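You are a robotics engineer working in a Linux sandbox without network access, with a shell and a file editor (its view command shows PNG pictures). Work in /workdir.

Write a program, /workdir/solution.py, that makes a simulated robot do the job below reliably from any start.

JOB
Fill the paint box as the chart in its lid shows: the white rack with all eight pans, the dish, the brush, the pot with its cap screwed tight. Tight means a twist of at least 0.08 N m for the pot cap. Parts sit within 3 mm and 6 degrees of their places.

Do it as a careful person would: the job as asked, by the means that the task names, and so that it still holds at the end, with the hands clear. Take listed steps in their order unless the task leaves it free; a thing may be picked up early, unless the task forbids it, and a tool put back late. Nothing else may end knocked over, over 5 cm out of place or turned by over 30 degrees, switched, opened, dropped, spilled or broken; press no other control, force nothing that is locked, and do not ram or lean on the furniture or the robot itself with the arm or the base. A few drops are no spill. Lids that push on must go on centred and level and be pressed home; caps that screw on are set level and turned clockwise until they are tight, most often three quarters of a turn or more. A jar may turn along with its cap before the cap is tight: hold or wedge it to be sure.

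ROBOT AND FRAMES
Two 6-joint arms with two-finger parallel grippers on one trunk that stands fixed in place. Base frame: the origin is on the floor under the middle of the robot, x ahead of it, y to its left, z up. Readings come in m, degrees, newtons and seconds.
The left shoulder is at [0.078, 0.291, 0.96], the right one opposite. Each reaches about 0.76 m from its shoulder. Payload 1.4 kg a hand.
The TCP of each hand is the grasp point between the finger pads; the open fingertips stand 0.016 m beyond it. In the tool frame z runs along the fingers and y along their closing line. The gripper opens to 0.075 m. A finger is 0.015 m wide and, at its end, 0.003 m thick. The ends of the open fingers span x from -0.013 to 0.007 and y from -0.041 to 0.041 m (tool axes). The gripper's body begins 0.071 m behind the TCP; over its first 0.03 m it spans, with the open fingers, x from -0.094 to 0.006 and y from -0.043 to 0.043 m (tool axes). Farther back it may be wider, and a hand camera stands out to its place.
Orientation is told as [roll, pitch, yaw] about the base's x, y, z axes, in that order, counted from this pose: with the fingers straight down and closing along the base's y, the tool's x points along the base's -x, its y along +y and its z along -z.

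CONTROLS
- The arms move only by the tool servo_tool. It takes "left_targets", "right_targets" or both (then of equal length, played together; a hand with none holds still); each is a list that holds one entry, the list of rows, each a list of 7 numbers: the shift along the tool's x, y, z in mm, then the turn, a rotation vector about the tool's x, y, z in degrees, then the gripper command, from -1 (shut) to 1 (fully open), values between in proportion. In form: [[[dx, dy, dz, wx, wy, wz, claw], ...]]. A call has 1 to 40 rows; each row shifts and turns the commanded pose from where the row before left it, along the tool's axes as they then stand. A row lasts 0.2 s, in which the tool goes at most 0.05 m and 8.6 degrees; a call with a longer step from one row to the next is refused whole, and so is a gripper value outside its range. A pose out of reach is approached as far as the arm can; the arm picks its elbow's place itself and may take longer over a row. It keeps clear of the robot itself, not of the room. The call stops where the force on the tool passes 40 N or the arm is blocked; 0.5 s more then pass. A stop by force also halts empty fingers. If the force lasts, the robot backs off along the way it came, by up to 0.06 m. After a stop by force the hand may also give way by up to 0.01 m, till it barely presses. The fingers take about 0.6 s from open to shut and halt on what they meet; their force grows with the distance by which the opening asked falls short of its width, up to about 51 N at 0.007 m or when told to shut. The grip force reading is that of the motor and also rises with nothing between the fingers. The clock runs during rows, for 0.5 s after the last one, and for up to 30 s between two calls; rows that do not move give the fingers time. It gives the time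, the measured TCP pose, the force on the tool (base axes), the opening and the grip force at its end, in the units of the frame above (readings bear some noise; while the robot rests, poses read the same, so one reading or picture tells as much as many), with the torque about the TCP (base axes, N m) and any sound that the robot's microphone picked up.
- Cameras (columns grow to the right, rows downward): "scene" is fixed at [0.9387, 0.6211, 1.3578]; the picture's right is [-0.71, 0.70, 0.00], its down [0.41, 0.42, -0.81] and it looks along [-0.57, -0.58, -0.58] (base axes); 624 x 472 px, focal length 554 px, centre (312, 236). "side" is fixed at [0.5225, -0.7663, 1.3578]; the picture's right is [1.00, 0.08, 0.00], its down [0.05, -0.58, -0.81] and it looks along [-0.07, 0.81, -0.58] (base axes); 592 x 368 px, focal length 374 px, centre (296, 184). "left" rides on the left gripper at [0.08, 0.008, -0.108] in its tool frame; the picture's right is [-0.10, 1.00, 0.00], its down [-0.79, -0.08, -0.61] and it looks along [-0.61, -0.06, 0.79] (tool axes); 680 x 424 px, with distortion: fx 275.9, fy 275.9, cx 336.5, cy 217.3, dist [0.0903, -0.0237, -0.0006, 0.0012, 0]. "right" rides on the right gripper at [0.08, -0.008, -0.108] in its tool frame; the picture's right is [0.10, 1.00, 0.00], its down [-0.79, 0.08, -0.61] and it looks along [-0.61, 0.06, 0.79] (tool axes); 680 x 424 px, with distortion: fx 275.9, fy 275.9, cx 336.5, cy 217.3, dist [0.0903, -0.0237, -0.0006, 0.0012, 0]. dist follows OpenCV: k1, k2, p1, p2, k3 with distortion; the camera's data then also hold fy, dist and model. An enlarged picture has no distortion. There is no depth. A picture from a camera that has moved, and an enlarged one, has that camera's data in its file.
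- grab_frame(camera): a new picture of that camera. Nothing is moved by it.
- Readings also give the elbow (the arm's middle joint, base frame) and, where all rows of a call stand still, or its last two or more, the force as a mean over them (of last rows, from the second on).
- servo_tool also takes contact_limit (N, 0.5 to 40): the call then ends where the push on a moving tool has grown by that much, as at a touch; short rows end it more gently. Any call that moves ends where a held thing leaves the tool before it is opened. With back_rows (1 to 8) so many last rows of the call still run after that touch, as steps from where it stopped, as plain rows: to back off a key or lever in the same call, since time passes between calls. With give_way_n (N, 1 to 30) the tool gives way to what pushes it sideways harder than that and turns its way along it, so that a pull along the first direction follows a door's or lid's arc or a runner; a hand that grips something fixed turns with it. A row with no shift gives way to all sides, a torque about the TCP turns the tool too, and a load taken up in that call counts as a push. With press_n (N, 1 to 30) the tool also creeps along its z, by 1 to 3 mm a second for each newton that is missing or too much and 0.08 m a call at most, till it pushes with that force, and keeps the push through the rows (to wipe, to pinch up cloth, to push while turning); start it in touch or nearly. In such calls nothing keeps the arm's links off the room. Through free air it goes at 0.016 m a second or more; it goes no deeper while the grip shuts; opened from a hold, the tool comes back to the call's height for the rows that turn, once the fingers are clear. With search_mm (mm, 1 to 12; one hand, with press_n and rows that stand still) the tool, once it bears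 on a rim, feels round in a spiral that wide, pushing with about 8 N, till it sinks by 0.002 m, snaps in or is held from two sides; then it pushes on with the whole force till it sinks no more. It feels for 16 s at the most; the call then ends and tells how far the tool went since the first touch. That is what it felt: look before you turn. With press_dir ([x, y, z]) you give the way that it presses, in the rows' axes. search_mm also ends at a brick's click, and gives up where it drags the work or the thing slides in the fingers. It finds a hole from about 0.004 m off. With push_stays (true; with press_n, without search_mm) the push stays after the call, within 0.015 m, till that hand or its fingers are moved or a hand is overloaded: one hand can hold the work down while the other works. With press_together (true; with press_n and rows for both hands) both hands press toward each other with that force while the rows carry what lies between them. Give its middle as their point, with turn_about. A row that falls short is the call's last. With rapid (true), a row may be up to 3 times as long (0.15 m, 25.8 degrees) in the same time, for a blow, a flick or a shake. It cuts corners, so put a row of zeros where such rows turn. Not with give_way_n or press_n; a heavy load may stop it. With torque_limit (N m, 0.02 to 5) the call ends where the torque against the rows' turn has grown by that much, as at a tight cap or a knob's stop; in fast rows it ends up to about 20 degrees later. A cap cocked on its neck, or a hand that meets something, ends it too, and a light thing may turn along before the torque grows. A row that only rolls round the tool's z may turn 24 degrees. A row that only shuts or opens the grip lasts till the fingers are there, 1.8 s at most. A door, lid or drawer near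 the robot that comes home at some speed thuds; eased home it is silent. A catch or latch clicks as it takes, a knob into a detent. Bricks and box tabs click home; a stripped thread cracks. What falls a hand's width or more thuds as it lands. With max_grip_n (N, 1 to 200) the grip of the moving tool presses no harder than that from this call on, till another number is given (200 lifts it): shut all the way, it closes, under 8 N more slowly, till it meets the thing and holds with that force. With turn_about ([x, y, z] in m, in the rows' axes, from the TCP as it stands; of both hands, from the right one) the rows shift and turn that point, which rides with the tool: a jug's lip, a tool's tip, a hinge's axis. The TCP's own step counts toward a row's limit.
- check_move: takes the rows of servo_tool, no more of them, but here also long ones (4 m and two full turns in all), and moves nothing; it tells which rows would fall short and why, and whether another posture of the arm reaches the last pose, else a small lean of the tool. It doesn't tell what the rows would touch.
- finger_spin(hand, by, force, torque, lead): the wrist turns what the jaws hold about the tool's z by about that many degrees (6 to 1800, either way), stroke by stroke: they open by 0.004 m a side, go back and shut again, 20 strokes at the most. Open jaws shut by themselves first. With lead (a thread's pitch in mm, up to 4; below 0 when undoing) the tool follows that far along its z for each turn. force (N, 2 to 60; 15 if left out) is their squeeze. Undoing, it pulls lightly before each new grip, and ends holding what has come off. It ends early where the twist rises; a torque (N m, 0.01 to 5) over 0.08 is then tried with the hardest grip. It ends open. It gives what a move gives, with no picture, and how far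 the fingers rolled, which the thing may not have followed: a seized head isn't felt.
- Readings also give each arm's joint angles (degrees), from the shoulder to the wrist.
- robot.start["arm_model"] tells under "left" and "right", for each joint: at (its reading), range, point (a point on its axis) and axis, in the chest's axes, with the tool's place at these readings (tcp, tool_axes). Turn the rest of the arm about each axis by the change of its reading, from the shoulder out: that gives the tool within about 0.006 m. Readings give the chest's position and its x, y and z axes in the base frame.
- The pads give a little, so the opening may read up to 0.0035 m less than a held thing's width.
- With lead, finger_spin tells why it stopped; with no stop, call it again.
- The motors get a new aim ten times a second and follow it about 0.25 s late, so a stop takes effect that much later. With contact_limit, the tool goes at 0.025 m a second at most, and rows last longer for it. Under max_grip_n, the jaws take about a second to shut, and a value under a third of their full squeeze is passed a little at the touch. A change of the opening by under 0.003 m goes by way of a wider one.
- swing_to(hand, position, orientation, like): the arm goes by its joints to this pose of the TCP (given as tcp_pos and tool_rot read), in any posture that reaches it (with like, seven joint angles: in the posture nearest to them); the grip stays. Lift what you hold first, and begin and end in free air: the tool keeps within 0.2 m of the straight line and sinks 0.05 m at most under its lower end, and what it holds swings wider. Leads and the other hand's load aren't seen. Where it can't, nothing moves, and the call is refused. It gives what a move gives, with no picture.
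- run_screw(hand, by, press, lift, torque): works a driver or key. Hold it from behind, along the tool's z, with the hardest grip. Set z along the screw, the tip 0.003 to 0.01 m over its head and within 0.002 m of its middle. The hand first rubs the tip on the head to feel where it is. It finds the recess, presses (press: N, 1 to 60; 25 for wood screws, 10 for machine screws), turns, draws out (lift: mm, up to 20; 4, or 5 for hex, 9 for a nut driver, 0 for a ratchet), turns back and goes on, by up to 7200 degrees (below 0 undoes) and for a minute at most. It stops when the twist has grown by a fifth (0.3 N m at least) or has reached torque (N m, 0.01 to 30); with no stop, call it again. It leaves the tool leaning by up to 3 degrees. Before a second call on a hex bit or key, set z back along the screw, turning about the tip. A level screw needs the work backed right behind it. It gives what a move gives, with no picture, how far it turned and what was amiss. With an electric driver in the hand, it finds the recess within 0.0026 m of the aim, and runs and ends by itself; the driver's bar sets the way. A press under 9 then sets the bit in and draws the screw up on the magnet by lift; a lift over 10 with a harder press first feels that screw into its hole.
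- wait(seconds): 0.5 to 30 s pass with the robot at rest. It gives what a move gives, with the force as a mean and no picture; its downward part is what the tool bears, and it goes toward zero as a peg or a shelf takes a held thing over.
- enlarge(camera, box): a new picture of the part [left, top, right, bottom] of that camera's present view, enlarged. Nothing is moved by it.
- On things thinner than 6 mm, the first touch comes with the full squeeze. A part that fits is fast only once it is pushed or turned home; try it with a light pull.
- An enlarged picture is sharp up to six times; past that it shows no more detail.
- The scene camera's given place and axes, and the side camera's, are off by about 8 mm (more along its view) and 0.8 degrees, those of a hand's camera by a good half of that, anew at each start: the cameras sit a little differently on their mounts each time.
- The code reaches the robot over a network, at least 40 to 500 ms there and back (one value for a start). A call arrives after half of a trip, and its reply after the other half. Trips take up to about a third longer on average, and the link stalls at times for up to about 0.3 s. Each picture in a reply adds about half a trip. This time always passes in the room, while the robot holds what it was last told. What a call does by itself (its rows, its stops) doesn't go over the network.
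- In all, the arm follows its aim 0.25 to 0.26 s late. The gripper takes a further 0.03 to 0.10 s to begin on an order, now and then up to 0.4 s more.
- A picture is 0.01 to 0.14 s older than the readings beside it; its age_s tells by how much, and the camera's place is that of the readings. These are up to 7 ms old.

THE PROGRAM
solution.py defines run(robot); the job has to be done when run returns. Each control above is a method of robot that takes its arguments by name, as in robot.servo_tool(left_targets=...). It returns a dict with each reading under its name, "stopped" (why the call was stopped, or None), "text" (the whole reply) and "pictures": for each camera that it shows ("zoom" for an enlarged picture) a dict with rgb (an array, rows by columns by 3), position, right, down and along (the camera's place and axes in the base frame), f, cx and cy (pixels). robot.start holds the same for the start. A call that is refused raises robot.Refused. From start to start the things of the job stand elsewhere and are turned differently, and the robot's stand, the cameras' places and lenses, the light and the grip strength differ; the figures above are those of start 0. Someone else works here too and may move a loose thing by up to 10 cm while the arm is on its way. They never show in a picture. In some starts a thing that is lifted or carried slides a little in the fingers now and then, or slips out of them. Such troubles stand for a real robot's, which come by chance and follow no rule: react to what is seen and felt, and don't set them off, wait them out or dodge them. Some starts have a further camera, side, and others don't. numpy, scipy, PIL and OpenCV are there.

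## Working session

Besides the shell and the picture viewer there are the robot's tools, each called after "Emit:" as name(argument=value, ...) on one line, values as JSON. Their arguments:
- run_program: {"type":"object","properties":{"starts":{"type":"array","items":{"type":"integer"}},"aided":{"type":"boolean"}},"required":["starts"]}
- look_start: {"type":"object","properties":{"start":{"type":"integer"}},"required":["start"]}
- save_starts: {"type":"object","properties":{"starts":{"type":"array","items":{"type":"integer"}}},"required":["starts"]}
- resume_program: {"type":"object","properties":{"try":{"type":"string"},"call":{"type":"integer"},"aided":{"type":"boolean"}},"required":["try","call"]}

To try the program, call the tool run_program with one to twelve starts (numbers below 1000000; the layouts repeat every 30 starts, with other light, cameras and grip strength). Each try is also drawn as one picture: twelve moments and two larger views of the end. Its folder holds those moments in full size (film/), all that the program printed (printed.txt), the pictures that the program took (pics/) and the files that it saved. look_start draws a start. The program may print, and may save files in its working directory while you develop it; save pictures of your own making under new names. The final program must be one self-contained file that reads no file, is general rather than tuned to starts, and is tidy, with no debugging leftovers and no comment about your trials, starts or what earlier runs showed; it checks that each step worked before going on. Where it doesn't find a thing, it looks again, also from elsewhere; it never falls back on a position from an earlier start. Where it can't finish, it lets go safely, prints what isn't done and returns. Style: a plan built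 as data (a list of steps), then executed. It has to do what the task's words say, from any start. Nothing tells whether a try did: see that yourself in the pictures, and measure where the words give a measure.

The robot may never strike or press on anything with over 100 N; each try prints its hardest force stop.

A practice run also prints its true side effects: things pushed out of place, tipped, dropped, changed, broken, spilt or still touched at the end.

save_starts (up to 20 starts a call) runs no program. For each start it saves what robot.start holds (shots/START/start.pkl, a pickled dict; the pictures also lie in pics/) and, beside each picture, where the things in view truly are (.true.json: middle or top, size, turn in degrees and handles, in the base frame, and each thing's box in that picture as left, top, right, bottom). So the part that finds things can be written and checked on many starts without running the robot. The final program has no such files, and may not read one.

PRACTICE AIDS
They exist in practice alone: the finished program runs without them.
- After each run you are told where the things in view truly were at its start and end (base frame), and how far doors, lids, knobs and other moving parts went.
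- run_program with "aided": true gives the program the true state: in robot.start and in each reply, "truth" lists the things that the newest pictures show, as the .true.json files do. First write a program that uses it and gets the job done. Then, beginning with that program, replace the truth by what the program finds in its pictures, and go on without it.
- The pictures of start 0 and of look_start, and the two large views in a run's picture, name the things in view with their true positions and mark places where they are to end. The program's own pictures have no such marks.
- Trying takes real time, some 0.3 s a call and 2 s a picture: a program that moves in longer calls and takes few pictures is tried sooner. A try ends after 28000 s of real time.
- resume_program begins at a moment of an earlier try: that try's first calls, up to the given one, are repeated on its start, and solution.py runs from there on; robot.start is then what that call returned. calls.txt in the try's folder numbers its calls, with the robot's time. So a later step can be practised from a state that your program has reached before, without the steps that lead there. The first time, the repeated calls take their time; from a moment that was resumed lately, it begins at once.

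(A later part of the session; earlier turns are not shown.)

```bash
cd /workdir && cat src/c_vision.py src/d_parts.py
```

```text
# ---------------------------------------------------------------- finding and measuring shapes in a picture

SHEEN = np.array([18, 16, 14])
CELL = 0.002
TABLE_CELLS = np.stack(np.meshgrid(np.arange(0.22, 0.86, CELL), np.arange(-0.66, 0.62, CELL), [TABLE], indexing="ij"), -1)[:, :, 0]
# A fit: the pose, how well edges and colours agree with it, the share in view, and what it tells the filter.
Fit = namedtuple("Fit", "pose quality colours shown information pull floor")
NO_FIT = Fit(None, 0.0, 0.0, 0.0, None, None, None)


def mismatch(rgb, colour):
    """The squared distance of colours from a material's, which shade may darken and sheen may lighten."""
    colour = np.asarray(colour, np.float32)
    cov = 0.17 ** 2 * np.outer(colour, colour) + np.outer(SHEEN, SHEEN) + 55 * np.eye(3)
    return (((rgb - colour) @ np.linalg.cholesky(np.linalg.inv(cov)).astype(np.float32)) ** 2).sum(-1)


def likeness(rgb, colour):
    """The chance that colours are a material's, rather than the table's or something else's."""
    own, table = (np.exp(-0.5 * mismatch(rgb, c)) for c in (colour, COLOURS["table"]))
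    return own / (own + table + 0.003)


def wooden(rgb):
    red, green, blue = np.moveaxis(rgb + 1.0, -1, 0)
    return (np.abs((green - 0.6 * blue) / red - 0.42) < 0.13) & (blue / red < 0.48) & (red > 0.3 * COLOURS["table"][0])


def camera_pose(picture):
    U, _, V = np.linalg.svd(np.c_[picture["right"], picture["down"], picture["along"]])
    return pose(U @ V, picture["position"])


class View:
    """A picture without distortion, brought to the brightness of COLOURS by the table in it, unless that lies in deep shade."""

    def __init__(self, picture, name, camera, exposures):
        rgb, self.f, self.name, self.camera, self.T = picture["rgb"], float(picture["f"]), name, camera, camera.pose
        self.centre, self.size = np.array([picture["cx"], picture["cy"]]) - 0.5, np.array(rgb.shape[1::-1])
        if "dist" in picture:
            rgb = self.straighten(rgb, picture.get("fy", self.f), np.array(picture["dist"], float))
        red, green, blue = rgb[::4, ::4].reshape(-1, 3).T + 1.0
        table = (np.abs(green / red - 0.54) < 0.1) & (blue / red < 0.28)
        if not exposures or table.mean() > 0.15:
            exposures.append(np.median(red[table]) / COLOURS["table"][0] if table.any() else 1.0)
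        exposure = max(exposures[-1], 0.7 * np.percentile(exposures, 80))
        self.rgb, self.blurred = rgb.astype(np.float32) / np.float32(exposure), {}

    def straighten(self, rgb, fy, distortion):
        lens = np.array([[self.f, 0, self.centre[0]], [0, fy, self.centre[1]], [0, 0, 1]])
        border = np.array([[[0, 0]], [[0, self.centre[1]]], [[self.centre[0], 0]]], float)
        rays = cv2.undistortPoints(border, lens, distortion)
        self.f = (np.linalg.norm(border - self.centre, axis=2) / np.linalg.norm(rays, axis=2)).max()
        ideal = np.array([[self.f, 0, self.centre[0]], [0, self.f, self.centre[1]], [0, 0, 1]])
        maps = cv2.initUndistortRectifyMap(lens, distortion, None, ideal, rgb.shape[1::-1], cv2.CV_32FC1)
        return cv2.remap(rgb, *maps, cv2.INTER_CUBIC, borderMode=cv2.BORDER_REPLICATE)

    @property
    def eye(self):
        return self.T[:3, 3]

    def project(self, points):
        local = (points - self.eye) @ self.T[:3, :3]
        return self.f * local[..., :2] / np.maximum(local[..., 2:], 1e-3) + self.centre

    def rays(self, pixels):
        rays = np.c_[(pixels - self.centre) / self.f, np.ones(len(pixels))] @ self.T[:3, :3].T
        return rays / np.linalg.norm(rays, axis=1)[:, None]

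    def inside(self, pixels):
        return ((pixels > 3) & (pixels < self.size - 4)).all(-1)

    def sample(self, pixels, blur=0.7):
        """The colours at a two-dimensional array of pixels."""
        blur = round(blur, 1)
        if blur not in self.blurred:
            self.blurred[blur] = cv2.GaussianBlur(self.rgb, (0, 0), blur)
        pixels = np.clip(pixels, -9, 4000).astype(np.float32)
        return cv2.remap(self.blurred[blur], pixels[..., 0], pixels[..., 1], cv2.INTER_LINEAR, borderMode=cv2.BORDER_REPLICATE)

    def looks_down_on(self, point):
        return self.eye[2] - point[2] > 0.36 * np.linalg.norm(self.eye - point)

    def shaded(self, colours, pixels):
        """The colours expected at some pixels, each as dark or light as the picture has those of its kind."""
        shades = (self.sample(pixels[None])[0] * colours).sum(1) / (colours ** 2).sum(1)
        kinds = np.unique(colours.round(), axis=0, return_inverse=True)[1].ravel()
        for kind in range(kinds.max() + 1):
            shades[kinds == kind] = np.median(np.r_[shades[kinds == kind], 1, 1])
        return colours * np.clip(shades, 0.4, 1.25)[:, None]

    def beside(self, items):
        """A mask of the pixels that the items leave free."""
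        mask = np.ones(self.size[::-1], np.float32)
        for shape, T in items:
            points = apply(T, shape.points)
            points = points[(points - self.eye) @ self.T[:3, 2] > 0.01]
            if len(points):
                cv2.fillConvexPoly(mask, cv2.convexHull(self.project(points).round().astype(np.int32)), 0)
        return mask

    def from_above(self, image, height=0.0):
        """An image laid out on the table's cells."""
        pixels = np.clip(self.project(TABLE_CELLS + height * UP), -9, 4000).astype(np.float32)
        return cv2.remap(image, pixels[..., 0], pixels[..., 1], cv2.INTER_LINEAR)

    def trace(self, items, pixels):
        """What each pixel should show: depth, which item, the surface's normal and its colour."""
        rays, count = self.rays(pixels), len(pixels)
        depth, item = np.full(count, 8.0), np.full(count, -1)
        normal, colour = np.tile(UP, (count, 1)), np.tile(np.array(COLOURS["table"], float), (count, 1))
        for k, (shape, T) in enumerate(items):
            middle = apply(T, shape.middle) - self.eye
            near = np.flatnonzero(middle @ middle - (rays @ middle) ** 2 < shape.radius ** 2)
            if len(near):
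                far, face = shape.cast(apply(inverse(T), self.eye), rays[near] @ T[:3, :3])
                hit = far < depth[near]
                near, face = near[hit], face[hit]
                depth[near], item[near] = far[hit], k
                normal[near], colour[near] = shape.planes[face, :3] @ T[:3, :3].T, shape.colours[face]
        light = np.clip(normal[:, 2:], 0, 1)
        return depth, item, normal, colour * (light + (1 - light) * np.array([0.66, 0.57, 0.52]))


class Outline:
    """The edges of a shape that a view should show, with the step in colour expected across each."""

    def __init__(self, view, shape, T, others, most, gap):
        self.view, items = view, [(shape, T), *others]
        points = apply(T, shape.points)
        pixels, distance = view.project(points), np.linalg.norm(points - view.eye, axis=1)
        along = view.project(points + shape.tangents @ T[:3, :3].T * 1e-4) - pixels
        length = np.linalg.norm(along, axis=1)
        chosen = np.flatnonzero(view.inside(pixels) & (length * distance / view.f > 0.25e-4))
        chosen = np.random.default_rng(0).permutation(chosen)[:most]
        pixels, distance = pixels[chosen], distance[chosen]
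        across = along[chosen, ::-1] * [-1, 1] / length[chosen, None]

        def both_sides(gap):
            return [a.reshape(2, len(pixels), *a.shape[1:])
                    for a in view.trace(items, np.vstack([pixels - gap * across, pixels + gap * across]))]

        depth, item, normal, colour = both_sides(0.15)
        slack = 4e-4 + distance / view.f
        seen = ((np.abs(depth - distance) < slack) & (item == 0)).any(0) & (depth.min(0) > distance - slack)
        seen &= (np.abs(colour[0] - colour[1]).max(1) > 25) | ((normal[0] * normal[1]).sum(1) < 0.8)
        chosen, pixels, across = chosen[seen], pixels[seen], across[seen]
        colours = both_sides(gap)[3]
        axis, power = self.contrast(*colours)
        strong = (power > 0.6) & (colours.max((0, 2)) > 80)
        self.points, self.across, self.colours = shape.points[chosen[strong]], across[strong], colours[:, strong]
        self.axis, self.weight = axis[strong] / power[strong, None], np.clip(power[strong] / 6, 0.15, 1)

    @staticmethod
    def contrast(a, b):
        """The direction in colour that tells two sides apart best, and how well it does."""
        noise = 0.05 * (a[:, :, None] * a[:, None] + b[:, :, None] * b[:, None]) + 150 * np.eye(3)
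        axis = np.linalg.solve(noise, (b - a)[:, :, None])[:, :, 0]
        return axis, (axis * (b - a)).sum(1)

    def allow_for_shade(self, T):
        pixels = self.view.project(apply(T, self.points)) + np.array([-2.5, 2.5])[:, None, None] * self.across
        axis, power = self.contrast(*self.view.shaded(np.vstack(self.colours), np.vstack(pixels)).reshape(2, -1, 3))
        self.axis = axis / np.maximum(power, 0.8)[:, None]

    def scores(self, poses, blur, most=170):
        """How well the edges show for each of many poses."""
        points = self.points[:most] @ poses[:, :3, :3].transpose(0, 2, 1) + poses[:, None, :3, 3]
        pixels, across = self.view.project(points), self.across[:most] * (1 + 1.2 * blur)
        step = self.view.sample(pixels + across, blur) - self.view.sample(pixels - across, blur)
        step = np.clip(np.einsum("pnc,nc->pn", step, self.axis[:most]), -0.15, 0.5) * self.view.inside(pixels)
        return 2 * step @ self.weight[:most] / self.weight[:most].sum()

    def match(self, T, reach):
        """The nearest strong edge in the picture across each point, and its strength."""
        pixels, span = self.view.project(apply(T, self.points)), np.arange(-reach - 3, reach + 4)
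        profile = (self.view.sample(pixels[:, None] + span[:, None] * self.across[:, None]) * self.axis[:, None]).sum(2)
        slope, span = 0.7 * (profile[:, 3:-1] - profile[:, 1:-3]) + 0.3 * (profile[:, 4:] - profile[:, :-4]), span[3:-3]
        before, at, after = slope[:, :-2], slope[:, 1:-1], slope[:, 2:]
        peak = (at >= before) & (at > after)
        best = (peak * (np.clip(at, 0, 0.5) + 0.1 * at) * np.exp(-0.5 * (span / (0.7 * reach)) ** 2)).argmax(1)
        before, at, after, peak = (a[np.arange(len(best)), best] for a in (before, at, after, peak))
        found = span[best] + np.clip(0.5 * (before - after) / np.minimum(before - 2 * at + after, -1e-6), -0.5, 0.5)
        return pixels + found[:, None] * self.across, np.clip(at / 0.3 - 0.2, 0, 1) * peak * self.view.inside(pixels)

    def misfit(self, T, found):
        return ((found - self.view.project(apply(T, self.points))) * self.across).sum(1)

    def slopes(self, T, directions):
        """How far each point moves along its direction in the picture for a twist of the shape."""
        view, points = self.view, apply(T, self.points)
        local = (points - view.eye) @ view.T[:3, :3]
        way = np.c_[directions, -(directions * local[:, :2]).sum(1) / local[:, 2]] * view.f / local[:, 2:] @ view.T[:3, :3].T
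        return np.c_[way, np.cross(points - T[:3, 3], way)]


def search(view, shape, T, doubt, others):
    """The pose within the doubt at which the edges show best, from a coarse grid to a fine one."""
    prior, root, limit = T, np.linalg.cholesky(doubt), np.inf
    while True:
        outline = Outline(view, shape, T, others, 900, 2.5)
        if len(outline.points) < 12:
            return T
        J = np.vstack([outline.slopes(T, a) for a in (outline.across, outline.across[:, ::-1] * [-1, 1])]) @ root
        power, modes = np.linalg.eigh(J.T @ J / len(outline.points))
        size = np.sqrt(np.maximum(power, 1e-9))
        span, step = np.minimum(3 * size, limit), 2.0
        while np.prod(2 * np.round(span / step) + 1) > 3000:
            step *= 1.1
        grid = np.stack(np.meshgrid(*[np.arange(-n, n + 1) for n in np.round(span / step)]), -1).reshape(-1, 6)
        twists = (grid * step / size) @ (root @ modes).T
        poses = np.tile(T, (len(twists), 1, 1))
        poses[:, :3, :3] = Rotation.from_rotvec(twists[:, 3:]).as_matrix() @ T[:3, :3]
        poses[:, :3, 3] += twists[:, :3]
        surprise = (np.linalg.solve(root, (twists + offset(T, prior)).T) ** 2).sum(0)
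        T = poses[(outline.scores(poses, max(0.7, 0.4 * step)) - 0.005 * surprise).argmax()]
        if step < 3.5:
            return T
        limit = min(1.2 * step, 0.6 * limit)


def surface_check(view, shape, T, others):
    """The share of a shape that is in view, and the share of its upward faces that have their colour."""
    pixels = view.project(apply(T, shape.faces))
    alone = view.trace([(shape, T)], pixels)[1] == 0
    _, item, normal, colour = view.trace([(shape, T), *others], pixels)
    shown = (item == 0) & view.inside(pixels)
    share, upward = shown.sum() / max(alone.sum(), 1), shown & (normal[:, 2] > 0.6)
    if upward.sum() < 5:
        return share, 1.0
    seen, colour = view.sample(pixels[None, upward])[0], colour[upward].round()
    return share, sum(likeness(seen[(colour == c).all(1)], c).sum() for c in np.unique(colour, axis=0)) / len(seen)


def fit_floor(view, points, origin):
    """The doubt that no number of edge points takes away, as the shapes are not exact."""
    middle = points.mean(0)
    ray, size = middle - view.eye, np.linalg.norm(points.std(0))
    across = 0.08 * MM + 0.25 * np.linalg.norm(ray) / view.f
    floor = np.diag(np.repeat([across, across / size], 3) ** 2)
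    floor[:3, :3] += np.outer(ray, ray) * (1.3 * across / size) ** 2
    return lever(origin - middle) @ floor @ lever(origin - middle).T


def measure(view, shape, prior, doubt, others):
    """Fits a shape that is expected at a pose, within a doubt, to the edges in a view."""
    T, expectation = search(view, shape, prior, doubt, others), np.linalg.inv(doubt)
    for reach in (6, 4, 3, 2):
        if reach in (6, 3):
            outline = Outline(view, shape, T, others, 2000, 1.5)
            if len(outline.points) < 12:
                return NO_FIT
        if reach < 4:
            outline.allow_for_shade(T)
        found, strength = outline.match(T, reach)
        for share in (0.6, 0.45, 0.3, 0.25):
            misfit, J = outline.misfit(T, found), outline.slopes(T, outline.across)
            weight = outline.weight * strength / (1 + (misfit / max(0.8, reach * share)) ** 2) ** 2
            weight *= 2 * min(1, 40 / max(weight.sum(), 1e-9))
            information = J.T @ (J * weight[:, None])
            T = nudge(T, np.linalg.solve(information + expectation, J.T @ (weight * misfit) - expectation @ offset(T, prior)))
    edges = np.average(strength * np.exp(-0.5 * (outline.misfit(T, found) / 1.3) ** 2), weights=outline.weight)
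    shown, colours = surface_check(view, shape, T, others)
    floor = fit_floor(view, apply(T, outline.points), T[:3, 3])
    return Fit(T, edges, min(1, 0.25 + colours), shown, information, (information + expectation) @ offset(T, prior), floor)


def spot(view, colours, patch, yaws, others):
    """The few places and headings where a patch of some colours shows best on the table, beside other things."""
    hx, hy, height = np.array(patch) * MM
    rgb = cv2.GaussianBlur(view.rgb, (0, 0), 0.7)
    mask = view.from_above(np.max([likeness(rgb, COLOURS[colour]) for colour in colours], axis=0) * view.beside(others), height)
    n = int(np.hypot(hx, hy) / CELL) + 6
    x, y = np.mgrid[-n:n + 1, -n:n + 1] * CELL
    responses = []
    for yaw in yaws:
        outside = np.maximum(np.abs(x * np.cos(yaw) + y * np.sin(yaw)) - hx, np.abs(y * np.cos(yaw) - x * np.sin(yaw)) - hy)
        core, ring = outside <= 0, (outside > 0.004) & (outside < 0.01)
        responses.append(cv2.filter2D(mask, -1, (core / core.sum() - 0.8 * ring / ring.sum()).astype(np.float32),
                                      borderType=cv2.BORDER_CONSTANT))
    best, places = np.max(responses, axis=0), []
    while len(places) < 3 and best.max() > 0.15:
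        i, j = np.unravel_index(best.argmax(), best.shape)
        places.append(on_table(*TABLE_CELLS[i, j, :2], yaws[np.argmax([r[i, j] for r in responses])]))
        best[np.linalg.norm(TABLE_CELLS - TABLE_CELLS[i, j], axis=2) < 0.025] = 0
    return places


def ways_of_lying(view, shape, point, faces, others):
    """The poses that fit best of those in which a shape lies on one of some faces near a point, at whatever height."""
    reach = 0.3 * shape.radius + 0.009
    grid = np.array([(x, y, 0) for x in np.linspace(-reach, reach, 13) for y in np.linspace(-reach, reach, 13)])
    pixels = view.project(point + grid)
    ground = np.percentile(np.maximum(view.eye[2] + view.trace(others, pixels)[0] * view.rays(pixels)[:, 2], TABLE), 75)
    blur, ray, ways = max(1, 0.09 * reach * view.f / np.linalg.norm(point - view.eye)), point - view.eye, []
    for face, yaw in itertools.product(faces, np.arange(0, 2 * np.pi, min(15 * DEG, 0.008 / shape.radius))):
        height = min(ground, TABLE + 0.025) + np.abs(face[2]) @ (shape.high - shape.middle)
        T = pose(Rz(yaw) @ face, view.eye + ray * (height - view.eye[2]) / ray[2]) @ shift(*-shape.middle)
        outline = Outline(view, shape, T, [], 400, 2.5)
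        if len(outline.points) > 12:
            poses = np.array([shift(*step) @ T for step in grid])
            scores = outline.scores(poses, blur)
            ways.append((scores.max(), poses[scores.argmax()]))
    return sorted(ways, key=lambda way: -way[0])[:8]
# ---------------------------------------------------------------- the parts and how they can be held

# A grip: the headings that the hand may have on the part, the width between the pads, the height of the
# lowest fingertip corner, how far each finger stands off before it shuts, how far short of the middle it
# takes hold, how much less it is liked than a plain one, and how far to the left of the middle it lies.
Grip = namedtuple("Grip", "headings width tips gap short cost aside", defaults=(0, 0, 0))
# How a part is looked for: its main colour, that colour's half-sizes and height, the headings and
# the variants to try, the quality of fit from which on it is surely the part, and the faces that it may fall on.
FACES = [np.eye(3), Ry(np.pi / 2), Ry(np.pi), Rx(np.pi / 2)]
Look = namedtuple("Look", "colour patch yaws variants sure faces", defaults=(FACES[:1],))
# How a part is handled: the turns that leave it the same, its grips, and the squeeze and weight in newtons.
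Handling = namedtuple("Handling", "turns grips squeeze weight", defaults=(0.0,))


def spins(count):
    return [pose(Rz(2 * np.pi * k / count)) for k in range(count)]


LOOKS = {
    "box": Look("lining", (60, 118, 9), np.arange(-40, 41, 8), spins(1), 0.48),
    "rack": Look("white", (18, 111, 8), np.arange(-90, 90, 6), spins(1), 0.48, FACES[:2]),
    "dish": Look("white", (18, 60, 12), np.arange(-90, 90, 9), spins(1), 0.58, FACES[:3]),
    "stand": Look("handle", (50, 50, 6), np.zeros(1), spins(1), 0.4),
    "brush": Look("handle", (5, 60, 8), np.arange(-90, 90, 5), [T @ shift(y=-0.02) for T in spins(2)], 0.5),
    "pot": Look("teal", (20, 20, 20), np.arange(-45, 45, 10), spins(1) + [pose(Rz(np.pi / 4))], 0.55, FACES[:3]),
    "cap": Look("white", (16, 16, 12), np.zeros(1), spins(1), 0.62),
    **{paint: Look(paint, (14, 9, 15), np.arange(-90, 90, 12), spins(1), 0.62, FACES) for paint in PAINTS}}
ROLLS = [shift(z=0.006) @ pose(Ry(a * DEG)) @ shift(z=-0.006) for a in (0, -12, 12, -24, 24)]
HANDLING = {
    "box": Handling(spins(1), [Grip((0,), 6.7, 11.5, 5, 8, 0, -121.6), Grip((0,), 6.7, 11.5, 4, -10, 1, 121.6)], 45),
    "rack": Handling(spins(1), [Grip((0, 180), 10.6, 20.5, 5), Grip((90, -90), 23.3, 15, 5)], 40, 1.1),
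    "dish": Handling(spins(2), [Grip((0,), 46, 8, 4.5), Grip((90,), 36, 7.5, 6), Grip((90,), 36, 10, 6, 50, 3)], 25, 0.3),
    "brush": Handling(ROLLS, [Grip((90, -90), 11.5, 2, 7)], 25),
    "pot": Handling(spins(4), [Grip((0,), 40, 10.5, 7), Grip((0,), 40, 14, 5, 15, 3), Grip((0,), 40, 15.5, 4, 16, 8),
                               Grip(range(0, 90, 15), 29, 21.5, 5, 0, 2)], 25, 0.2),
    "cap": Handling(spins(24), [Grip((0,), 37, 4.5, 7), Grip((0,), 37, 6.5, 4, 2, 4)], 25),
    **{paint: Handling(spins(2), [Grip((0,), 19, 7.5, 6), Grip((90,), 30, 7.5, 6), Grip((0,), 19, 9, 4, 9, 4)], 25) for paint in PAINTS}}
RAKE = Grip((), 0, 0, 0)
LEANS = np.array([0, 8, 16, 24, 30, 36, 42, 46, 50, 54, -10, -20, -30, -38]) * DEG
PAD = np.array([-0.001, 0, 0.0115])
TIP_CORNERS = np.array([[-0.0057, 0, 0.016], [0.0065, 0, 0.016]])


def grasps(handling):
    """Each way to hold a part: the grip, and the tool's pose in the part's frame."""
    found = []
    for grip in handling.grips:
        for heading, lean in itertools.product(np.array(grip.headings) * DEG, LEANS):
            R = tool_axes(heading, lean)
            place = -R @ PAD + Rz(heading) @ [-grip.short, grip.aside, 0] * MM
            found.append((grip, pose(R, (*place[:2], grip.tips * MM - (TIP_CORNERS @ R[2]).min()))))
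    return found


def rakes(shape, symmetry):
    """Each way to lay the shut fingertips over a part's far edge. On its side, the hand can lean and reach farther."""
    found = []
    for heading in np.arange(0, 360 / symmetry, 15) * DEG:
        line = shape.points[np.abs(shape.points @ Rz(heading)[:, 1]) < 1.5 * MM]
        edge = line[(line @ Rz(heading) @ [0.35, 0, 1]).argmax()]
        for lean, side in itertools.product(np.array([50, 56, 62, 68]) * DEG, (-1, 1)):
            found.append((RAKE, pose(tool_axes(heading, lean) @ Rz(side * np.pi / 2), edge) @ shift(0.002, side * 0.004, -0.009)))
    return found


def with_margin(points):
    """Adds to each point of the hand the distance that it should keep from things."""
    return np.c_[points, np.minimum(0.8 * MM + 0.05 * np.linalg.norm(points - [0, 0, 0.016], axis=1), 8 * MM)]


def balls(middles, radius):
    ways = np.array([way for way in itertools.product((-1, 0, 1), repeat=3) if any(way)])
    points = np.array(middles)[:, None] + radius * ways / np.linalg.norm(ways, axis=1)[:, None]
    return np.pad(points.reshape(-1, 3), ((0, 0), (0, 1)), constant_values=10 * MM)


FINGER_SKIN = {side: with_margin(np.vstack([shape.skin(0.009), shape.points[shape.points[:, 2] > -0.005][::2]]))
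               for side, shape in FINGERS.items()}
BODY_SKIN = with_margin(np.vstack([PALM.skin(0.014), CAMERA.skin(0.014)]))
LINK_SKIN = {2: balls([(0.245 * t, 0, 0.06) for t in (0.4, 0.6, 0.8, 1)], 0.037),
             3: balls([(0.074, 0, z) for z in (0, 0.03, 0.06)] + [(0.035, 0, 0.06)], 0.032)}


def body_points(hand, q, width):
    """Points on the arm and the hand, with their margins."""
    frames = links(hand, q)
    skin = np.vstack([FINGER_SKIN[side] + [0, side * width / 2, 0, 0] for side in (-1, 1)] + [BODY_SKIN])
    groups = [(frames[-1], skin)] + [(frames[link], points) for link, points in LINK_SKIN.items()]
    return np.vstack([np.c_[apply(T, points[:, :3]), points[:, 3]] for T, points in groups])


def clearance(points, obstacles, table=True):
    """How many times its margin the tightest point keeps from the table and the obstacles; three is plenty."""
    margin = points[:, 3]
    least = min(3, ((points[:, 2] - TABLE) / margin).min()) if table else 3
    for shape, T in obstacles:
        local = apply(inverse(T), points[:, :3])
        near = np.maximum(shape.low - local, local - shape.high).max(1) < least * margin
        if near.any():
            least = min(least, (shape.distance(local[near]) / margin[near]).min())
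    return least
```

```bash
cd /workdir && cat src/e_filter.py src/f_arm.py
```

```text
# ---------------------------------------------------------------- what is known about where things are

class Filter:
    """A Kalman filter over the errors of all frames, six numbers to each."""

    def __init__(self):
        self.frames, self.cov = [], np.zeros((0, 0))

    def update(self, H, information, pull, floor):
        gain = self.cov @ H.T @ np.linalg.inv(np.eye(6) + information @ (H @ self.cov @ H.T + floor))
        self.cov = self.cov - gain @ information @ H @ self.cov
        self.cov = (self.cov + self.cov.T) / 2
        for frame, twist in zip(self.frames, (gain @ pull).reshape(-1, 6)):
            frame.correct(twist)

    def mix(self, slot, rows):
        """Replaces the errors in a slot by a linear mix of all errors."""
        self.cov[slot] = rows @ self.cov
        self.cov[:, slot] = self.cov @ rows.T


class Frame:
    """An uncertain pose that rides on a parent frame, or stands in the room."""

    def __init__(self, kalman, local, doubt, parent=None):
        self.kalman, self.slot = kalman, slice(len(kalman.cov), len(kalman.cov) + 6)
        kalman.frames.append(self)
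        kalman.cov = np.pad(kalman.cov, (0, 6))
        self.reset(local, doubt, parent)

    @property
    def outer(self):
        return self.parent.pose if self.parent else np.eye(4)

    @property
    def pose(self):
        return self.outer @ self.local

    def own_slope(self, point):
        return lever(point - self.pose[:3, 3]) @ np.kron(np.eye(2), self.outer[:3, :3])

    def slope(self, point):
        """How the twist at a point that rides on this frame depends on the filter's errors."""
        H = self.parent.slope(point) if self.parent else np.zeros((6, len(self.kalman.cov)))
        H[:, self.slot] += self.own_slope(point)
        return H

    def correct(self, twist):
        self.local = nudge(self.local, twist)

    def loosen(self, doubt):
        self.kalman.cov[self.slot, self.slot] += doubt

    def fade(self, share):
        self.kalman.cov[self.slot] *= share
        self.kalman.cov[:, self.slot] *= share

    def reset(self, local, doubt, parent=None):
        self.local, self.parent = local, parent
        self.fade(0)
        self.loosen(doubt)

    def attach(self, parent):
        """Lets the frame ride on another parent from where it is."""
        T = self.pose
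        H = self.slope(T[:3, 3]) - (parent.slope(T[:3, 3]) if parent else 0)
        self.parent = parent
        self.local = inverse(self.outer) @ T
        self.kalman.mix(self.slot, np.kron(np.eye(2), self.outer[:3, :3].T) @ H)

    def against(self, other, local):
        """The offset from a pose on another frame, in that frame's axes, and how it depends on the errors."""
        point = self.pose[:3, 3]
        H = np.kron(np.eye(2), other.pose[:3, :3].T) @ (self.slope(point) - other.slope(point))
        return offset(inverse(other.pose) @ self.pose, local), H

    def expect(self, other, local, within):
        """Tells the filter that the pose on another frame is about this, within some mm and degrees."""
        off, H = self.against(other, local)
        information = np.diag((np.array(within) * UNITS) ** -2.0)
        self.kalman.update(H, information, -information @ off, 0)

    def surprise(self, other, local, within):
        """By how many deviations the frame seems to be off a pose on another frame."""
        off, H = self.against(other, local)
        return deviations(off, H @ self.kalman.cov @ H.T + np.diag(np.array(within) * UNITS) ** 2)


class Linkage(Frame):
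    """An arm's joints: they are off their readings by offsets, by the first one's play and by the wrist's sag."""

    def __init__(self, kalman, hand, base):
        super().__init__(kalman, np.eye(4), np.diag(np.array([0.5, 1, 1, 2, 1.3, 2.3]) * DEG) ** 2, base)
        self.hand, self.offsets, self.play, self.q = hand, np.zeros(6), 0.0, None

    def errors(self, q):
        return self.offsets + WRIST_GIVE * burden(self.hand, q) + self.play * np.eye(6)[0]

    def read(self, q):
        if self.q is not None:
            self.play = np.clip(self.play - (q - self.q)[0], -PLAY, PLAY)
        self.q = q
        self.correct(np.zeros(6))

    def own_slope(self, point):
        J = jacobian(self.hand, self.q + self.offsets, apply(inverse(self.outer), point))
        return np.kron(np.eye(2), self.outer[:3, :3]) @ J

    def correct(self, twist):
        self.offsets = self.offsets + twist
        self.local = forward(self.hand, self.q + self.errors(self.q))
# ---------------------------------------------------------------- moving an arm with soft joints

# How far each joint trails its aim: after a long move, more for each N m of burden, and when nudged forward or back.
TRAIL, BURDENED_TRAIL = np.array([[0.34, 0.12, 0.08, 0.56, 0.6, 0.4], [0, 0.15, 0.15, 0, 0, 0]]) * DEG
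BREAKAWAY = np.array([[0.26, 0.75, 0.32, 0.39, 0.49, 0.1], [0.25, 1.03, 0.45, 0.39, 0.5, 0.1]]) * DEG
# The robot keeps its last aim until the new one differs enough; a twitch of the last joint sees to that.
TWITCH = np.array([0, 0, 0, 0, 0, 0.65]) * DEG
TOOL_DOUBT, TOOL_JITTER = spread(1.1, 1.1, 0.28, 0.28), spread(0.15, 0.15, 0.04, 0.04)
NUDGE_SCATTER, NUDGE_REACH = np.array([0.2, 0.12, 0.13, 0.13, 0.11, 0.1]) * DEG, 2.5 * DEG
STIFFNESS = np.array([80, 80, 80, 10, 10, 10])
FULL_WIDTH = 0.075


def reported_pose(reply, hand):
    R = Rotation.from_euler("xyz", reply[f"{hand}_tool_rot"], degrees=True).as_matrix()
    return pose(R @ DOWN, reply[f"{hand}_tcp_pos"])


class Arm:
    """One arm. Postures are joint readings; poses are where the tool truly is, as the filter has it."""

    def __init__(self, robot, kalman, hand):
        self.robot, self.hand = robot, hand
        pivot, L = shift(*shoulder(hand)), lever(-shoulder(hand))
        doubt = np.diag(np.r_[np.array([8, 2.5, 4]) * MM, np.array([0.3, 0.5, 0.15]) * DEG] ** 2)
        self.base = Frame(kalman, pivot @ pose(Ry(-DEG)) @ inverse(pivot), L @ doubt @ L.T)
        self.linkage = Linkage(kalman, hand, self.base)
        self.tool = Frame(kalman, np.eye(4), TOOL_DOUBT, self.linkage)
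        self.aim = reported_pose(robot.start, hand)
        self.mount = inverse(self.aim) @ camera_pose(robot.start["pictures"][hand])
        self.camera = Frame(kalman, self.mount, spread(3, 5, 0.4, 0.4), self.tool)
        self.opening, self.width, self.breakaway = FULL_WIDTH, robot.start[f"{hand}_width"], BREAKAWAY.copy()
        self.linkage.read(joints(hand, self.aim))
        self.load = 0.0

    @property
    def q(self):
        return self.linkage.q

    def read(self, T):
        """Takes in a pose as the motors report it; the farther the arm went, the less its last error holds."""
        q = joints(self.hand, T)
        if q is not None:
            travel = np.abs(q - self.q).max()
            keep = np.exp(-travel / (30 * DEG))
            self.tool.local = nudge(np.eye(4), keep * offset(self.tool.local, np.eye(4)))
            self.tool.fade(keep)
            self.tool.loosen((1 - keep ** 2) * TOOL_DOUBT + min(1, travel / (0.2 * DEG)) * TOOL_JITTER)
            swing = np.kron(np.eye(2), T[:3, :3].T) @ jacobian(self.hand, q, T[:3, 3])[:, 0] * min(abs(q - self.q)[0] / 2, 0.8 * PLAY)
            self.tool.loosen(np.outer(swing, swing))
            self.linkage.read(q)

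    def posture(self, T):
        """The readings at which the tool, coming from where it is, truly is at a pose; or None."""
        q = joints(self.hand, inverse(self.base.local) @ T @ inverse(self.tool.local))
        if q is None:
            return None
        q = q - self.linkage.errors(q)
        if abs(q[0] - self.q[0]) > 0.05 * DEG:
            q[0] += self.linkage.play + PLAY * np.sign(q[0] - self.q[0])
        return q

    def pose_at(self, q):
        return self.base.local @ forward(self.hand, q + self.linkage.errors(q)) @ self.tool.local

    def body(self, q, width):
        points = body_points(self.hand, q + self.linkage.errors(q), width)
        return np.c_[apply(self.base.local, points[:, :3]), points[:, 3]]

    def rows_to(self, target):
        """The rows that aim the joints at a posture, higher by what the load makes them sag."""
        claw, rows = float(np.clip(2 * self.opening / FULL_WIDTH - 1, -1, 1)), []
        q = target + jacobian(self.hand, target, forward(self.hand, target)[:3, 3])[2] * self.load / STIFFNESS
        start, way = self.aim, offset(forward(self.hand, q), self.aim)
        count = int(max(np.linalg.norm(way[:3]) / 0.048, np.linalg.norm(way[3:]) / (8.3 * DEG))) + 1
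        for k in range(1, count + 1):
            step = inverse(self.aim) @ nudge(start, way * k / count)
            move, twist = (step[:3, 3] / MM).round(1), (turn_vector(step[:3, :3]) / DEG).round(2)
            self.aim = self.aim @ pose(turn(twist * DEG), move * MM)
            rows.append([*move.tolist(), *twist.tolist(), claw])
        return rows

    def send(self, aims, **options):
        """Aims the joints at each posture in turn, and gives the robot's last reply."""
        rows = [row for target in aims for row in self.rows_to(target)]
        for first in range(0, len(rows), 40):
            try:
                reply = self.robot.servo_tool(**{f"{self.hand}_targets": [rows[first:first + 40]]}, **options)
            except self.robot.Refused as refusal:
                reply = {**self.robot.wait(seconds=0.5), "stopped": str(refusal)}
            self.width = reply[f"{self.hand}_width"]
            self.read(reported_pose(reply, self.hand))
            short = [key for key in reply if "out of reach" in key]
            if reply["stopped"] or short:
                self.renew_aim(reply)
                raise Trouble(f"the {self.hand} arm was stopped: {reply['stopped'] or short[0]}")
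        return reply

    def renew_aim(self, reply):
        """After a stop the robot's aim is not known; a swing to where the tool stands sets it."""
        self.aim = reported_pose(reply, self.hand)
        with contextlib.suppress(self.robot.Refused):
            reply = self.robot.swing_to(hand=self.hand, position=reply[f"{self.hand}_tcp_pos"], orientation=reply[f"{self.hand}_tool_rot"])
            self.read(reported_pose(reply, self.hand))

    def trail(self, q):
        return TRAIL + BURDENED_TRAIL * np.abs(burden(self.hand, q))

    def follow(self, postures, pace=3.5 * DEG, **options):
        """Goes through postures, aiming ahead by what the joints trail, and comes to rest without strain."""
        aims, last = [], self.q
        for q in postures:
            lead = self.trail(q) * np.tanh((q - last) / (0.3 * DEG))
            count = int(max(np.abs(q - last).max() / pace, np.abs(offset(forward(self.hand, q), forward(self.hand, last))[3:]).sum() / (1.7 * pace))) + 1
            aims += [last + (q - last) * k / count + lead for k in range(1, count + 1)]
            last = q
        return self.send([*aims, aims[-1] + TWITCH, aims[-1] - TWITCH, last + TWITCH, last], **options)

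    def glide(self, T, pace=1.0 * DEG):
        """Goes to a pose nearby, about straight."""
        start = self.tool.pose
        way = offset(T, start)
        count = int(np.linalg.norm(way[:3]) / 0.03) + 1
        postures = [self.posture(nudge(start, way * k / count)) for k in range(1, count + 1)]
        if min(map(room, postures)) < 0:
            raise Trouble(f"the {self.hand} arm cannot reach there")
        self.follow(postures, pace)

    def drag(self, T):
        """Pulls something over the table, aiming beyond the pose by what friction holds back."""
        beyond = np.zeros(6)
        for _ in range(5):
            self.glide(nudge(T, beyond), 0.7 * DEG)
            left = offset(T, self.tool.pose) / UNITS * [1, 1, 0, 0, 0, 1]
            if np.abs(left).max() < 2.5:
                break
            beyond += np.clip(left, -12, 12) * UNITS
        self.send([self.q + TWITCH, self.q])

    def error(self, T, point):
        """The twist, at a point given in the tool's frame, that would bring the tool to a pose."""
        return offset(T @ shift(*point), self.tool.pose @ shift(*point))

    def settle(self, T, point, tolerance):
        """Nudges as few joints as will do until the tool is at a pose, within a tolerance in mm and degrees."""
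        tolerance, misses = np.array(tolerance) * UNITS, []
        for _ in range(8):
            error = self.error(T, point) / tolerance
            misses.append(np.abs(error).max())
            if misses[-1] < 1 or len(misses) > 3 and min(misses[-3:]) > max(2.5, 0.8 * misses[-4]):
                break
            J = jacobian(self.hand, self.q, apply(forward(self.hand, self.q), np.array(point))) / tolerance[:, None]
            J, error, options = np.vstack([J, np.eye(6) / NUDGE_REACH]), np.pad(error, (0, 6)), []
            for moved in list(itertools.product((False, True), repeat=6))[1:]:
                change = np.linalg.lstsq(J * moved, error, rcond=1e-9)[0] * moved
                options.append((((J @ change - error) ** 2).sum() + 0.5 * ((J * NUDGE_SCATTER * moved) ** 2).sum(), tuple(change)))
            change = np.array(min(options)[1])
            change *= min(1, 1.5 * NUDGE_REACH / np.abs(change).max())
            if room(self.q + change) < -0.5:
                break
            self.nudge_joints(change)

    def nudge_joints(self, change):
        """Breaks the joints loose for a small change, and learns how much that takes."""
        start, sign = self.q, np.sign(change)
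        if sign[0]:
            change[0] += self.linkage.play + PLAY * sign[0]
        side, joint = (sign < 0).astype(int), np.arange(6)
        peak = start + change + sign * self.breakaway[side, joint]
        self.send([peak + TWITCH, peak - TWITCH, peak + TWITCH, start + change - TWITCH, start + change])
        self.breakaway[side, joint] += 0.5 * sign * np.clip(start + change - self.q, -0.3 * DEG, 0.3 * DEG)
        self.breakaway = np.clip(self.breakaway, BREAKAWAY - 0.3 * DEG, BREAKAWAY + 0.5 * DEG)

    def strain(self, force, point):
        """How far beyond the joints to aim for the tool to push with a force at a point."""
        J = jacobian(self.hand, self.q, apply(forward(self.hand, self.q), np.array(point)))
        return J[:3].T @ force / STIFFNESS

    def press(self, newtons, point):
        """Pushes straight down on what the tool touches, and lets off again."""
        strain = self.strain(-newtons * UP, point)
        strain += self.trail(self.q) * np.tanh(strain / (0.5 * DEG))
        ramp = np.linspace(0, 1, int(np.abs(strain).max() / (2 * DEG)) + 3)[1:]
        start = self.q
        self.send([start + strain * share for share in (*ramp, 1, 1)])
        pressed = self.q
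        self.send([pressed + (start + strain - pressed) * (1 - share) for share in ramp])

    def grip(self, opening, **options):
        self.opening = opening
        self.send([self.q] * 3, **options)
```

```bash
cd /workdir && cat src/g_world.py
```

```text
# ---------------------------------------------------------------- keeping track of the parts

SHAPES = {"box": box_shape(), "rack": rack_shape(), "dish": dish_shape(), "stand": stand_shape(), "brush": brush_shape(),
          "pot": pot_shape(), **{paint: Shape(pan_solids(paint), 1.2) for paint in PAINTS}, "cap": cap_shape()}
LID = lid_shape()
OPEN_FINGERS = Shape([solid for side in (-1, 1) for solid in placed(shift(y=side * FULL_WIDTH / 2), finger_solids(side)[:3])], 1.5)
UNKNOWN = spread(300, 0.3, 0.2, 60)
# How far a part may have gone unseen: on the table, off its seat, and between the pads.
MOVED, UNSEATED, SLID = spread(7, 0.1, 0.1, 8), spread(3, 3, 6, 6), np.diag(np.array([4, 1, 4, 2.5, 11, 2.5]) * UNITS) ** 2
TUMBLED = spread(5, 8, 12, 8)
GOOD_FIT = 0.33
Guess = namedtuple("Guess", "score pose doubt")


class Part(Frame):
    def __init__(self, kalman, name):
        super().__init__(kalman, np.eye(4), UNKNOWN)
        self.name, self.shape, self.look, self.handling = name, SHAPES[name], LOOKS[name], HANDLING.get(name)
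        self.found, self.ever_found = False, False
        self.skin, self.small = self.shape.skin(0.008), self.shape.radius < 0.035
        self.grasps, self.seat = grasps(self.handling) if self.handling else [], None
        if self.small or name == "dish":
            self.grasps += rakes(self.shape, len(self.handling.turns))

    @property
    def home(self):
        return self.parent if isinstance(self.parent, Part) else None

    @property
    def held(self):
        return self.parent is not None and self.home is None

    @property
    def known(self):
        return self.found and (self.home is None or self.home.known)

    def rides_on(self, frame):
        return self.parent is frame or self.home is not None and self.home.rides_on(frame)

    def correct(self, twist):
        if self.name == "cap":
            axis = self.local[:3, 2]
            twist = np.r_[twist[:3], twist[3:] - axis * (axis @ twist[3:])]
        super().correct(twist)

    def score(self, fit):
        """How well a fit speaks for this part; the box is known from less of it."""
        return fit.quality * fit.colours * min(1, fit.shown + (0.4 if self.name == "box" else 0.2))

    def rest(self):
        """Takes the part to lie flat on the table below where it is."""
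        self.reset(on_table(*apply(self.pose, self.shape.middle)[:2], yaw_of(self.pose)), spread(2, 0.3, 0.2, 3))

    def corners(self, margin=0.0):
        low, high = self.shape.low - margin, self.shape.high + margin
        return apply(self.pose, np.array(list(itertools.product(*zip(low, high)))))

    def items(self, T=None):
        """Its shapes, where it is or in another pose."""
        return [(shape, self.pose if T is None else T) for shape in [self.shape] + [LID] * (self.name == "box")]

    def outline(self, T):
        """Points with margins that take up its room on the table in a pose."""
        points = np.vstack([apply(T, self.skin)] + [apply(T, shape.points[::3]) for shape, _ in self.items()[1:]])
        points[:, 2] = np.maximum(points[:, 2], TABLE + 0.012)
        return np.pad(points, ((0, 0), (0, 1)), constant_values=0.01)


class TableMap:
    """Where the table is, and where something lies on it that is no known part."""

    def __init__(self):
        self.covered = np.full(TABLE_CELLS.shape[:2], np.nan)
        self.known, self.near_known = np.zeros((2, *self.covered.shape), np.uint8)
        self.resting_places = np.zeros((0, 2), np.int32)

    def note(self, view, items):
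        """Takes in a view. The table is sure to be there only between things that have been seen lying on it."""
        free = cv2.erode(view.beside(items), np.ones((7, 7)))
        strange = view.from_above(~wooden(cv2.GaussianBlur(view.rgb, (0, 0), 0.8)) * free) > 0.6
        strange = cv2.blur(strange.astype(np.float32), (9, 9)) > 0.06
        blend = np.where(np.isnan(self.covered), strange, 0.65 * self.covered + 0.35 * strange)
        self.covered = np.where(view.from_above(free) > 0.9, blend, self.covered)

    def bears(self, part):
        """Takes in that a part lies on the table, which explains whatever has been seen there."""
        footprint = np.c_[self.cells(part.corners())][:, ::-1].astype(np.int32)
        self.resting_places = cv2.convexHull(np.vstack([self.resting_places, footprint]))[:, 0]
        self.known = cv2.fillConvexPoly(self.known, self.resting_places, 1)
        self.near_known = cv2.dilate(self.known, np.ones((41, 41)))
        around = cv2.convexHull(np.c_[self.cells(part.corners(0.016))][:, ::-1].astype(np.int32))
        self.covered[cv2.fillConvexPoly(np.zeros_like(self.known), around, 1) > 0] = np.nan

    @staticmethod
    def cells(points):
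        cells = ((points[:, :2] - TABLE_CELLS[0, 0, :2]) / CELL).round().astype(int)
        return tuple(np.clip(cells, 0, np.array(TABLE_CELLS.shape[:2]) - 1).T)

    def grazed_by(self, points):
        """Whether low points pass over clutter, or over ground that is not well known."""
        cells = self.cells(points[points[:, 2] < TABLE + 0.052])
        return (self.covered[cells] > 0.4).any() or not self.near_known[cells].all()

    def is_bare(self, points, sure):
        """Whether there is free table under the low ones of some points; surely, or as good as surely."""
        cells = self.cells(points[points[:, 2] < TABLE + 0.03])
        return (self.known if sure else self.near_known)[cells].all() and not (self.covered[cells] > 0.5).any()


class World:
    """The arms, the cameras and the parts, and the ways to look at them."""

    def __init__(self, robot):
        self.robot, self.kalman, self.table = robot, Filter(), TableMap()
        self.arms = {hand: Arm(robot, self.kalman, hand) for hand in SIDE}
        self.cameras = {name: self.arms[name].camera if name in SIDE else Frame(self.kalman, camera_pose(picture), spread(7, 7, 0.7, 0.7))
                        for name, picture in robot.start["pictures"].items()}
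        self.exposures = {name: [] for name in self.cameras}
        self.parts = {name: Part(self.kalman, name) for name in SHAPES}
        self.swatches, self.ignored = np.zeros((len(WELLS), len(PAINTS))), []

    def riders(self, part):
        return [other for other in self.parts.values() if other.rides_on(part)]

    def held_by(self, arm):
        return next((part for part in self.parts.values() if part.parent is arm.tool), None)

    def items(self, *without):
        return [item for part in self.parts.values() if part.known and part not in without for item in part.items()]

    def obstacles(self, *without):
        """The shapes to keep clear of; a lost part is taken to be where it was last."""
        return [item for part in self.parts.values() if part.ever_found and part not in (*without, *self.ignored) for item in part.items()]

    @contextlib.contextmanager
    def ignoring(self, parts):
        self.ignored = [each for part in parts for each in (part, *self.riders(part))]
        try:
            yield
        finally:
            self.ignored = []

    def hands(self):
        return [item for arm in self.arms.values() for item in hand_items(arm.tool.pose, arm.width)]

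    def view(self, name, points=None):
        """A new picture, enlarged on the points if there are any."""
        full = self.robot.start["pictures"][name]
        size, box = np.array(full["rgb"].shape[1::-1]), None
        if points is not None:
            local = apply(inverse(self.cameras[name].pose), points)
            pixels = full["f"] * local[:, :2] / np.maximum(local[:, 2:], 0.01) + [full["cx"], full["cy"]]
            low, high = np.clip(pixels.min(0) - 12, 0, size), np.clip(pixels.max(0) + 12, 0, size)
            half = size / 2 * max(((high - low) / size).max(), 0.3 if name in SIDE else 0.17)
            if half[0] < 0.4 * size[0]:
                middle = np.clip((low + high) / 2, half, size - half)
                box = [int(round(v)) for v in (*(middle - half), *(middle + half))]
        reply = self.robot.enlarge(camera=name, box=box) if box else self.robot.grab_frame(camera=name)
        picture = reply["pictures"]["zoom" if box else name]
        if name in SIDE:
            self.arms[name].read(camera_pose(picture) @ inverse(self.arms[name].mount))
        return View(picture, name, self.cameras[name], self.exposures[name])

    def relation(self, view, frame):
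        """How a frame's pose before the camera depends on the filter's errors, and its doubt."""
        view.T = view.camera.pose
        H = frame.slope(frame.pose[:3, 3]) - view.camera.slope(frame.pose[:3, 3])
        return H, H @ self.kalman.cov @ H.T + spread(0.2, 0.2, 0.15, 0.15)

    def accept(self, fit, H):
        if fit.quality > GOOD_FIT:
            self.kalman.update(H, fit.information, fit.pull, fit.floor)
        return fit.quality > GOOD_FIT

    def calibrate(self, arm):
        """Finds how the camera sits on the hand from the open fingers."""
        corners = np.array(list(itertools.product((-0.03, 0.015), (-0.052, 0.052), (-0.012, 0.028))))
        view = self.view(arm.hand, apply(arm.tool.pose, corners))
        H, doubt = self.relation(view, arm.tool)
        return self.accept(measure(view, OPEN_FINGERS, arm.tool.pose, doubt, [(PALM, arm.tool.pose)]), H)

    def figure(self, part, T):
        """The shape that a part in a pose is fitted by, and the other things in the picture. Its pans help to fit the rack."""
        riders = self.riders(part)
        pans = [rider for rider in riders if part.name == "rack" and rider.seat is not None]
        carried = [(rider.shape, T @ inverse(part.pose) @ rider.pose) for rider in riders if rider.found and rider not in pans]
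        return (rack_shape(tuple((pan.name, pan.seat[1, 3]) for pan in pans)) if pans else part.shape,
                self.items(part, *riders) + part.items(T)[1:] + carried + self.hands())

    def observe(self, view, part, slack=None):
        """Measures a part where it is expected or, if it may have slid, within the slack. Gives the fit."""
        H, doubt = self.relation(view, part)
        shape, others = self.figure(part, part.pose)
        fit = measure(view, shape, part.pose, doubt, others)
        if slack is not None and fit.shown > 0.2 and fit.quality < 0.85:
            doubt = doubt + H[:, part.slot] @ slack @ H[:, part.slot].T
            wide = measure(view, shape, part.pose, doubt, others)
            if wide.quality > max(fit.quality + 0.06, part.look.sure - 0.1) and deviations(offset(wide.pose, part.pose), doubt) < 5:
                part.loosen(slack)
                fit = wide
        if fit.pose is not None and part.held and part.small:
            ray = np.r_[fit.pose[:3, 3] - view.eye, 0, 0, 0]
            fit = fit._replace(floor=fit.floor + 0.1 ** 2 * np.outer(ray, ray))
        self.accept(fit, H)
        return fit

    def trial(self, view, part, T, slack):
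        """Fits a part where it might be. Gives the score, the fit and the pose tried."""
        view.T, H = view.camera.pose, view.camera.slope(T[:3, 3])
        deviation = np.sqrt(np.diag(H @ self.kalman.cov @ H.T))
        shape, others = self.figure(part, T)
        fit = measure(view, shape, T, slack + spread(0, 0.5 + deviation[2] / MM, 0.3 + deviation[3:5].max() / DEG, 0), others)
        return part.score(fit), fit, T

    def detect(self, view, part, least=0.0):
        """Looks for a part, with what is in it, anywhere on the table in a view; a doubtful find is enlarged."""
        view.T, least, riders = view.camera.pose, max(least, part.look.sure), self.riders(part)
        slack = spread(0.1 * part.shape.radius / MM + 4, 0, 0, 6)
        places = spot(view, {each.look.colour for each in [part, *riders]}, part.look.patch, part.look.yaws * DEG,
                      self.items(part, *riders) + self.hands())
        places = [T @ variant for T in places for variant in (spins(2) if riders else part.look.variants)
                  if view.looks_down_on(T[:3, 3]) and (not part.found or np.linalg.norm(T[:3, 3] - part.pose[:3, 3]) < 0.15)]
        score, fit, T = max((self.trial(view, part, T, slack) for T in places), key=lambda entry: entry[0], default=(0, None, None))
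        if part.shape.radius < 0.13 and part.handling and not part.found and 0.6 * least < score <= least:
            view = self.view(view.name, apply(T, 1.5 * part.skin))
            score, fit, T = self.trial(view, part, T, slack)
        if score > least and (part.name == "box" or self.has_room(part, fit.pose)):
            part.reset(T, UNKNOWN)
            part.found, part.ever_found, part.seat = self.accept(fit, self.relation(view, part)[0]), True, None

    def rummage(self, view, part):
        """Guesses how a part lies near where it was last, on whichever face and on whatever."""
        view.T, last = view.camera.pose, apply(part.pose, part.shape.middle)
        shape, others = self.figure(part, part.pose)
        points, guesses = [last], []
        for colour in {part.look.colour, "white" if part.name in PAINTS else part.look.colour}:
            alike = [item for item in others if item[0] is LID or colour == "white" and item[0] is not SHAPES["box"]]
            for T in spot(view, [colour], part.look.patch, part.look.yaws * DEG, alike + self.hands()):
                point = T[:3, 3] + part.look.patch[2] * MM * UP
                if np.linalg.norm(point - last) < 0.13 and np.linalg.norm(np.array(points) - point, axis=1).min() > 0.007:
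                    points.append(point)
        ways = [way for point in points for way in ways_of_lying(view, shape, point, part.look.faces, others)]
        for _, T in sorted(ways, key=lambda way: -way[0])[:14]:
            score, fit, _ = self.trial(view, part, T, TUMBLED)
            if score > 0.6 * part.look.sure:
                ray = np.r_[fit.pose[:3, 3] - view.eye, 0, 0, 0]
                guesses.append(Guess(score + 0.1 * (fit.pose[2, 2] > 0.8), fit.pose, TUMBLED / 4 + 0.04 ** 2 * np.outer(ray, ray)))
        return sorted(guesses, key=lambda guess: -guess.score)[:6]

    def bear_out(self, view, part, guesses):
        """Takes the best guess from other views that fits this one as well, enlarged."""
        view = self.view(view.name, np.vstack([apply(guess.pose, 1.5 * part.skin) for guess in guesses]))
        trials = [(guess, *self.trial(view, part, guess.pose, guess.doubt)[:2]) for guess in guesses]
        trials = [(guess.score + score, guess, fit) for guess, score, fit in trials if score > part.look.sure and self.has_room(part, fit.pose)]
        if trials:
            _, guess, fit = max(trials, key=lambda entry: entry[0])
            part.reset(guess.pose, guess.doubt)
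            part.found, part.seat = self.accept(fit, self.relation(view, part)[0]), None

    def has_room(self, part, T):
        """Whether a part in a pose keeps out of the table and the other parts, give or take a few millimetres."""
        points = np.pad(apply(T, part.skin), ((0, 0), (0, 1)), constant_values=MM)
        sunk = [np.percentile(shape.distance(apply(inverse(place), points[:, :3])), 3) for shape, place in self.items(part, *self.riders(part))]
        return min(sunk, default=0) > -2 * MM and points[:, 2].min() > TABLE - 10 * MM

    def track(self, view, part):
        """Follows up a part that lies on the table. A long one can seem to fit where it no longer is."""
        part.loosen(spread(0.5, 0, 0, 0.5))
        view.T = view.camera.pose
        if not view.looks_down_on(part.pose[:3, 3]):
            return
        fit = self.observe(view, part, MOVED)
        if fit.quality > part.look.sure and part.handling:
            self.table.bears(part)
        if fit.quality < GOOD_FIT and fit.shown > (0.7 if part.small else 0.45):
            part.found = False
        elif not part.small and part.handling and fit.shown > 0.3 and fit.quality < 0.55:
            self.detect(view, part, part.score(fit) + 0.08)

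    def note_chart(self, view):
        """Adds how much each swatch in the lid looks like each paint, against the paper under it."""
        view.T, box = view.camera.pose, self.parts["box"]
        pixels = view.project(apply(box.pose, np.array([SWATCHES, CHART_PAPER])))
        shown = view.trace([(LID, box.pose), *self.hands()], pixels.reshape(-1, 2))[1].reshape(2, -1) == 0
        swatch, paper = view.sample(pixels, 1)
        paints = (np.array([COLOURS[paint] for paint in PAINTS]) - 1.7 * SHEEN) / COLOURS["white"]
        distance = np.linalg.norm((swatch / np.maximum(paper, 1))[:, None] - 1.1 * paints, axis=2)
        self.swatches += np.exp(-0.5 * (distance / 0.18) ** 2) * (shown & view.inside(pixels)).all(0)[:, None]

    def chart(self):
        """The paints in the order of the wells, or None while the chart has not been seen well."""
        wells, paints = linear_sum_assignment(self.swatches, maximize=True)
        return [PAINTS[k] for k in paints] if self.swatches[wells, paints].min() > 0.3 else None
```

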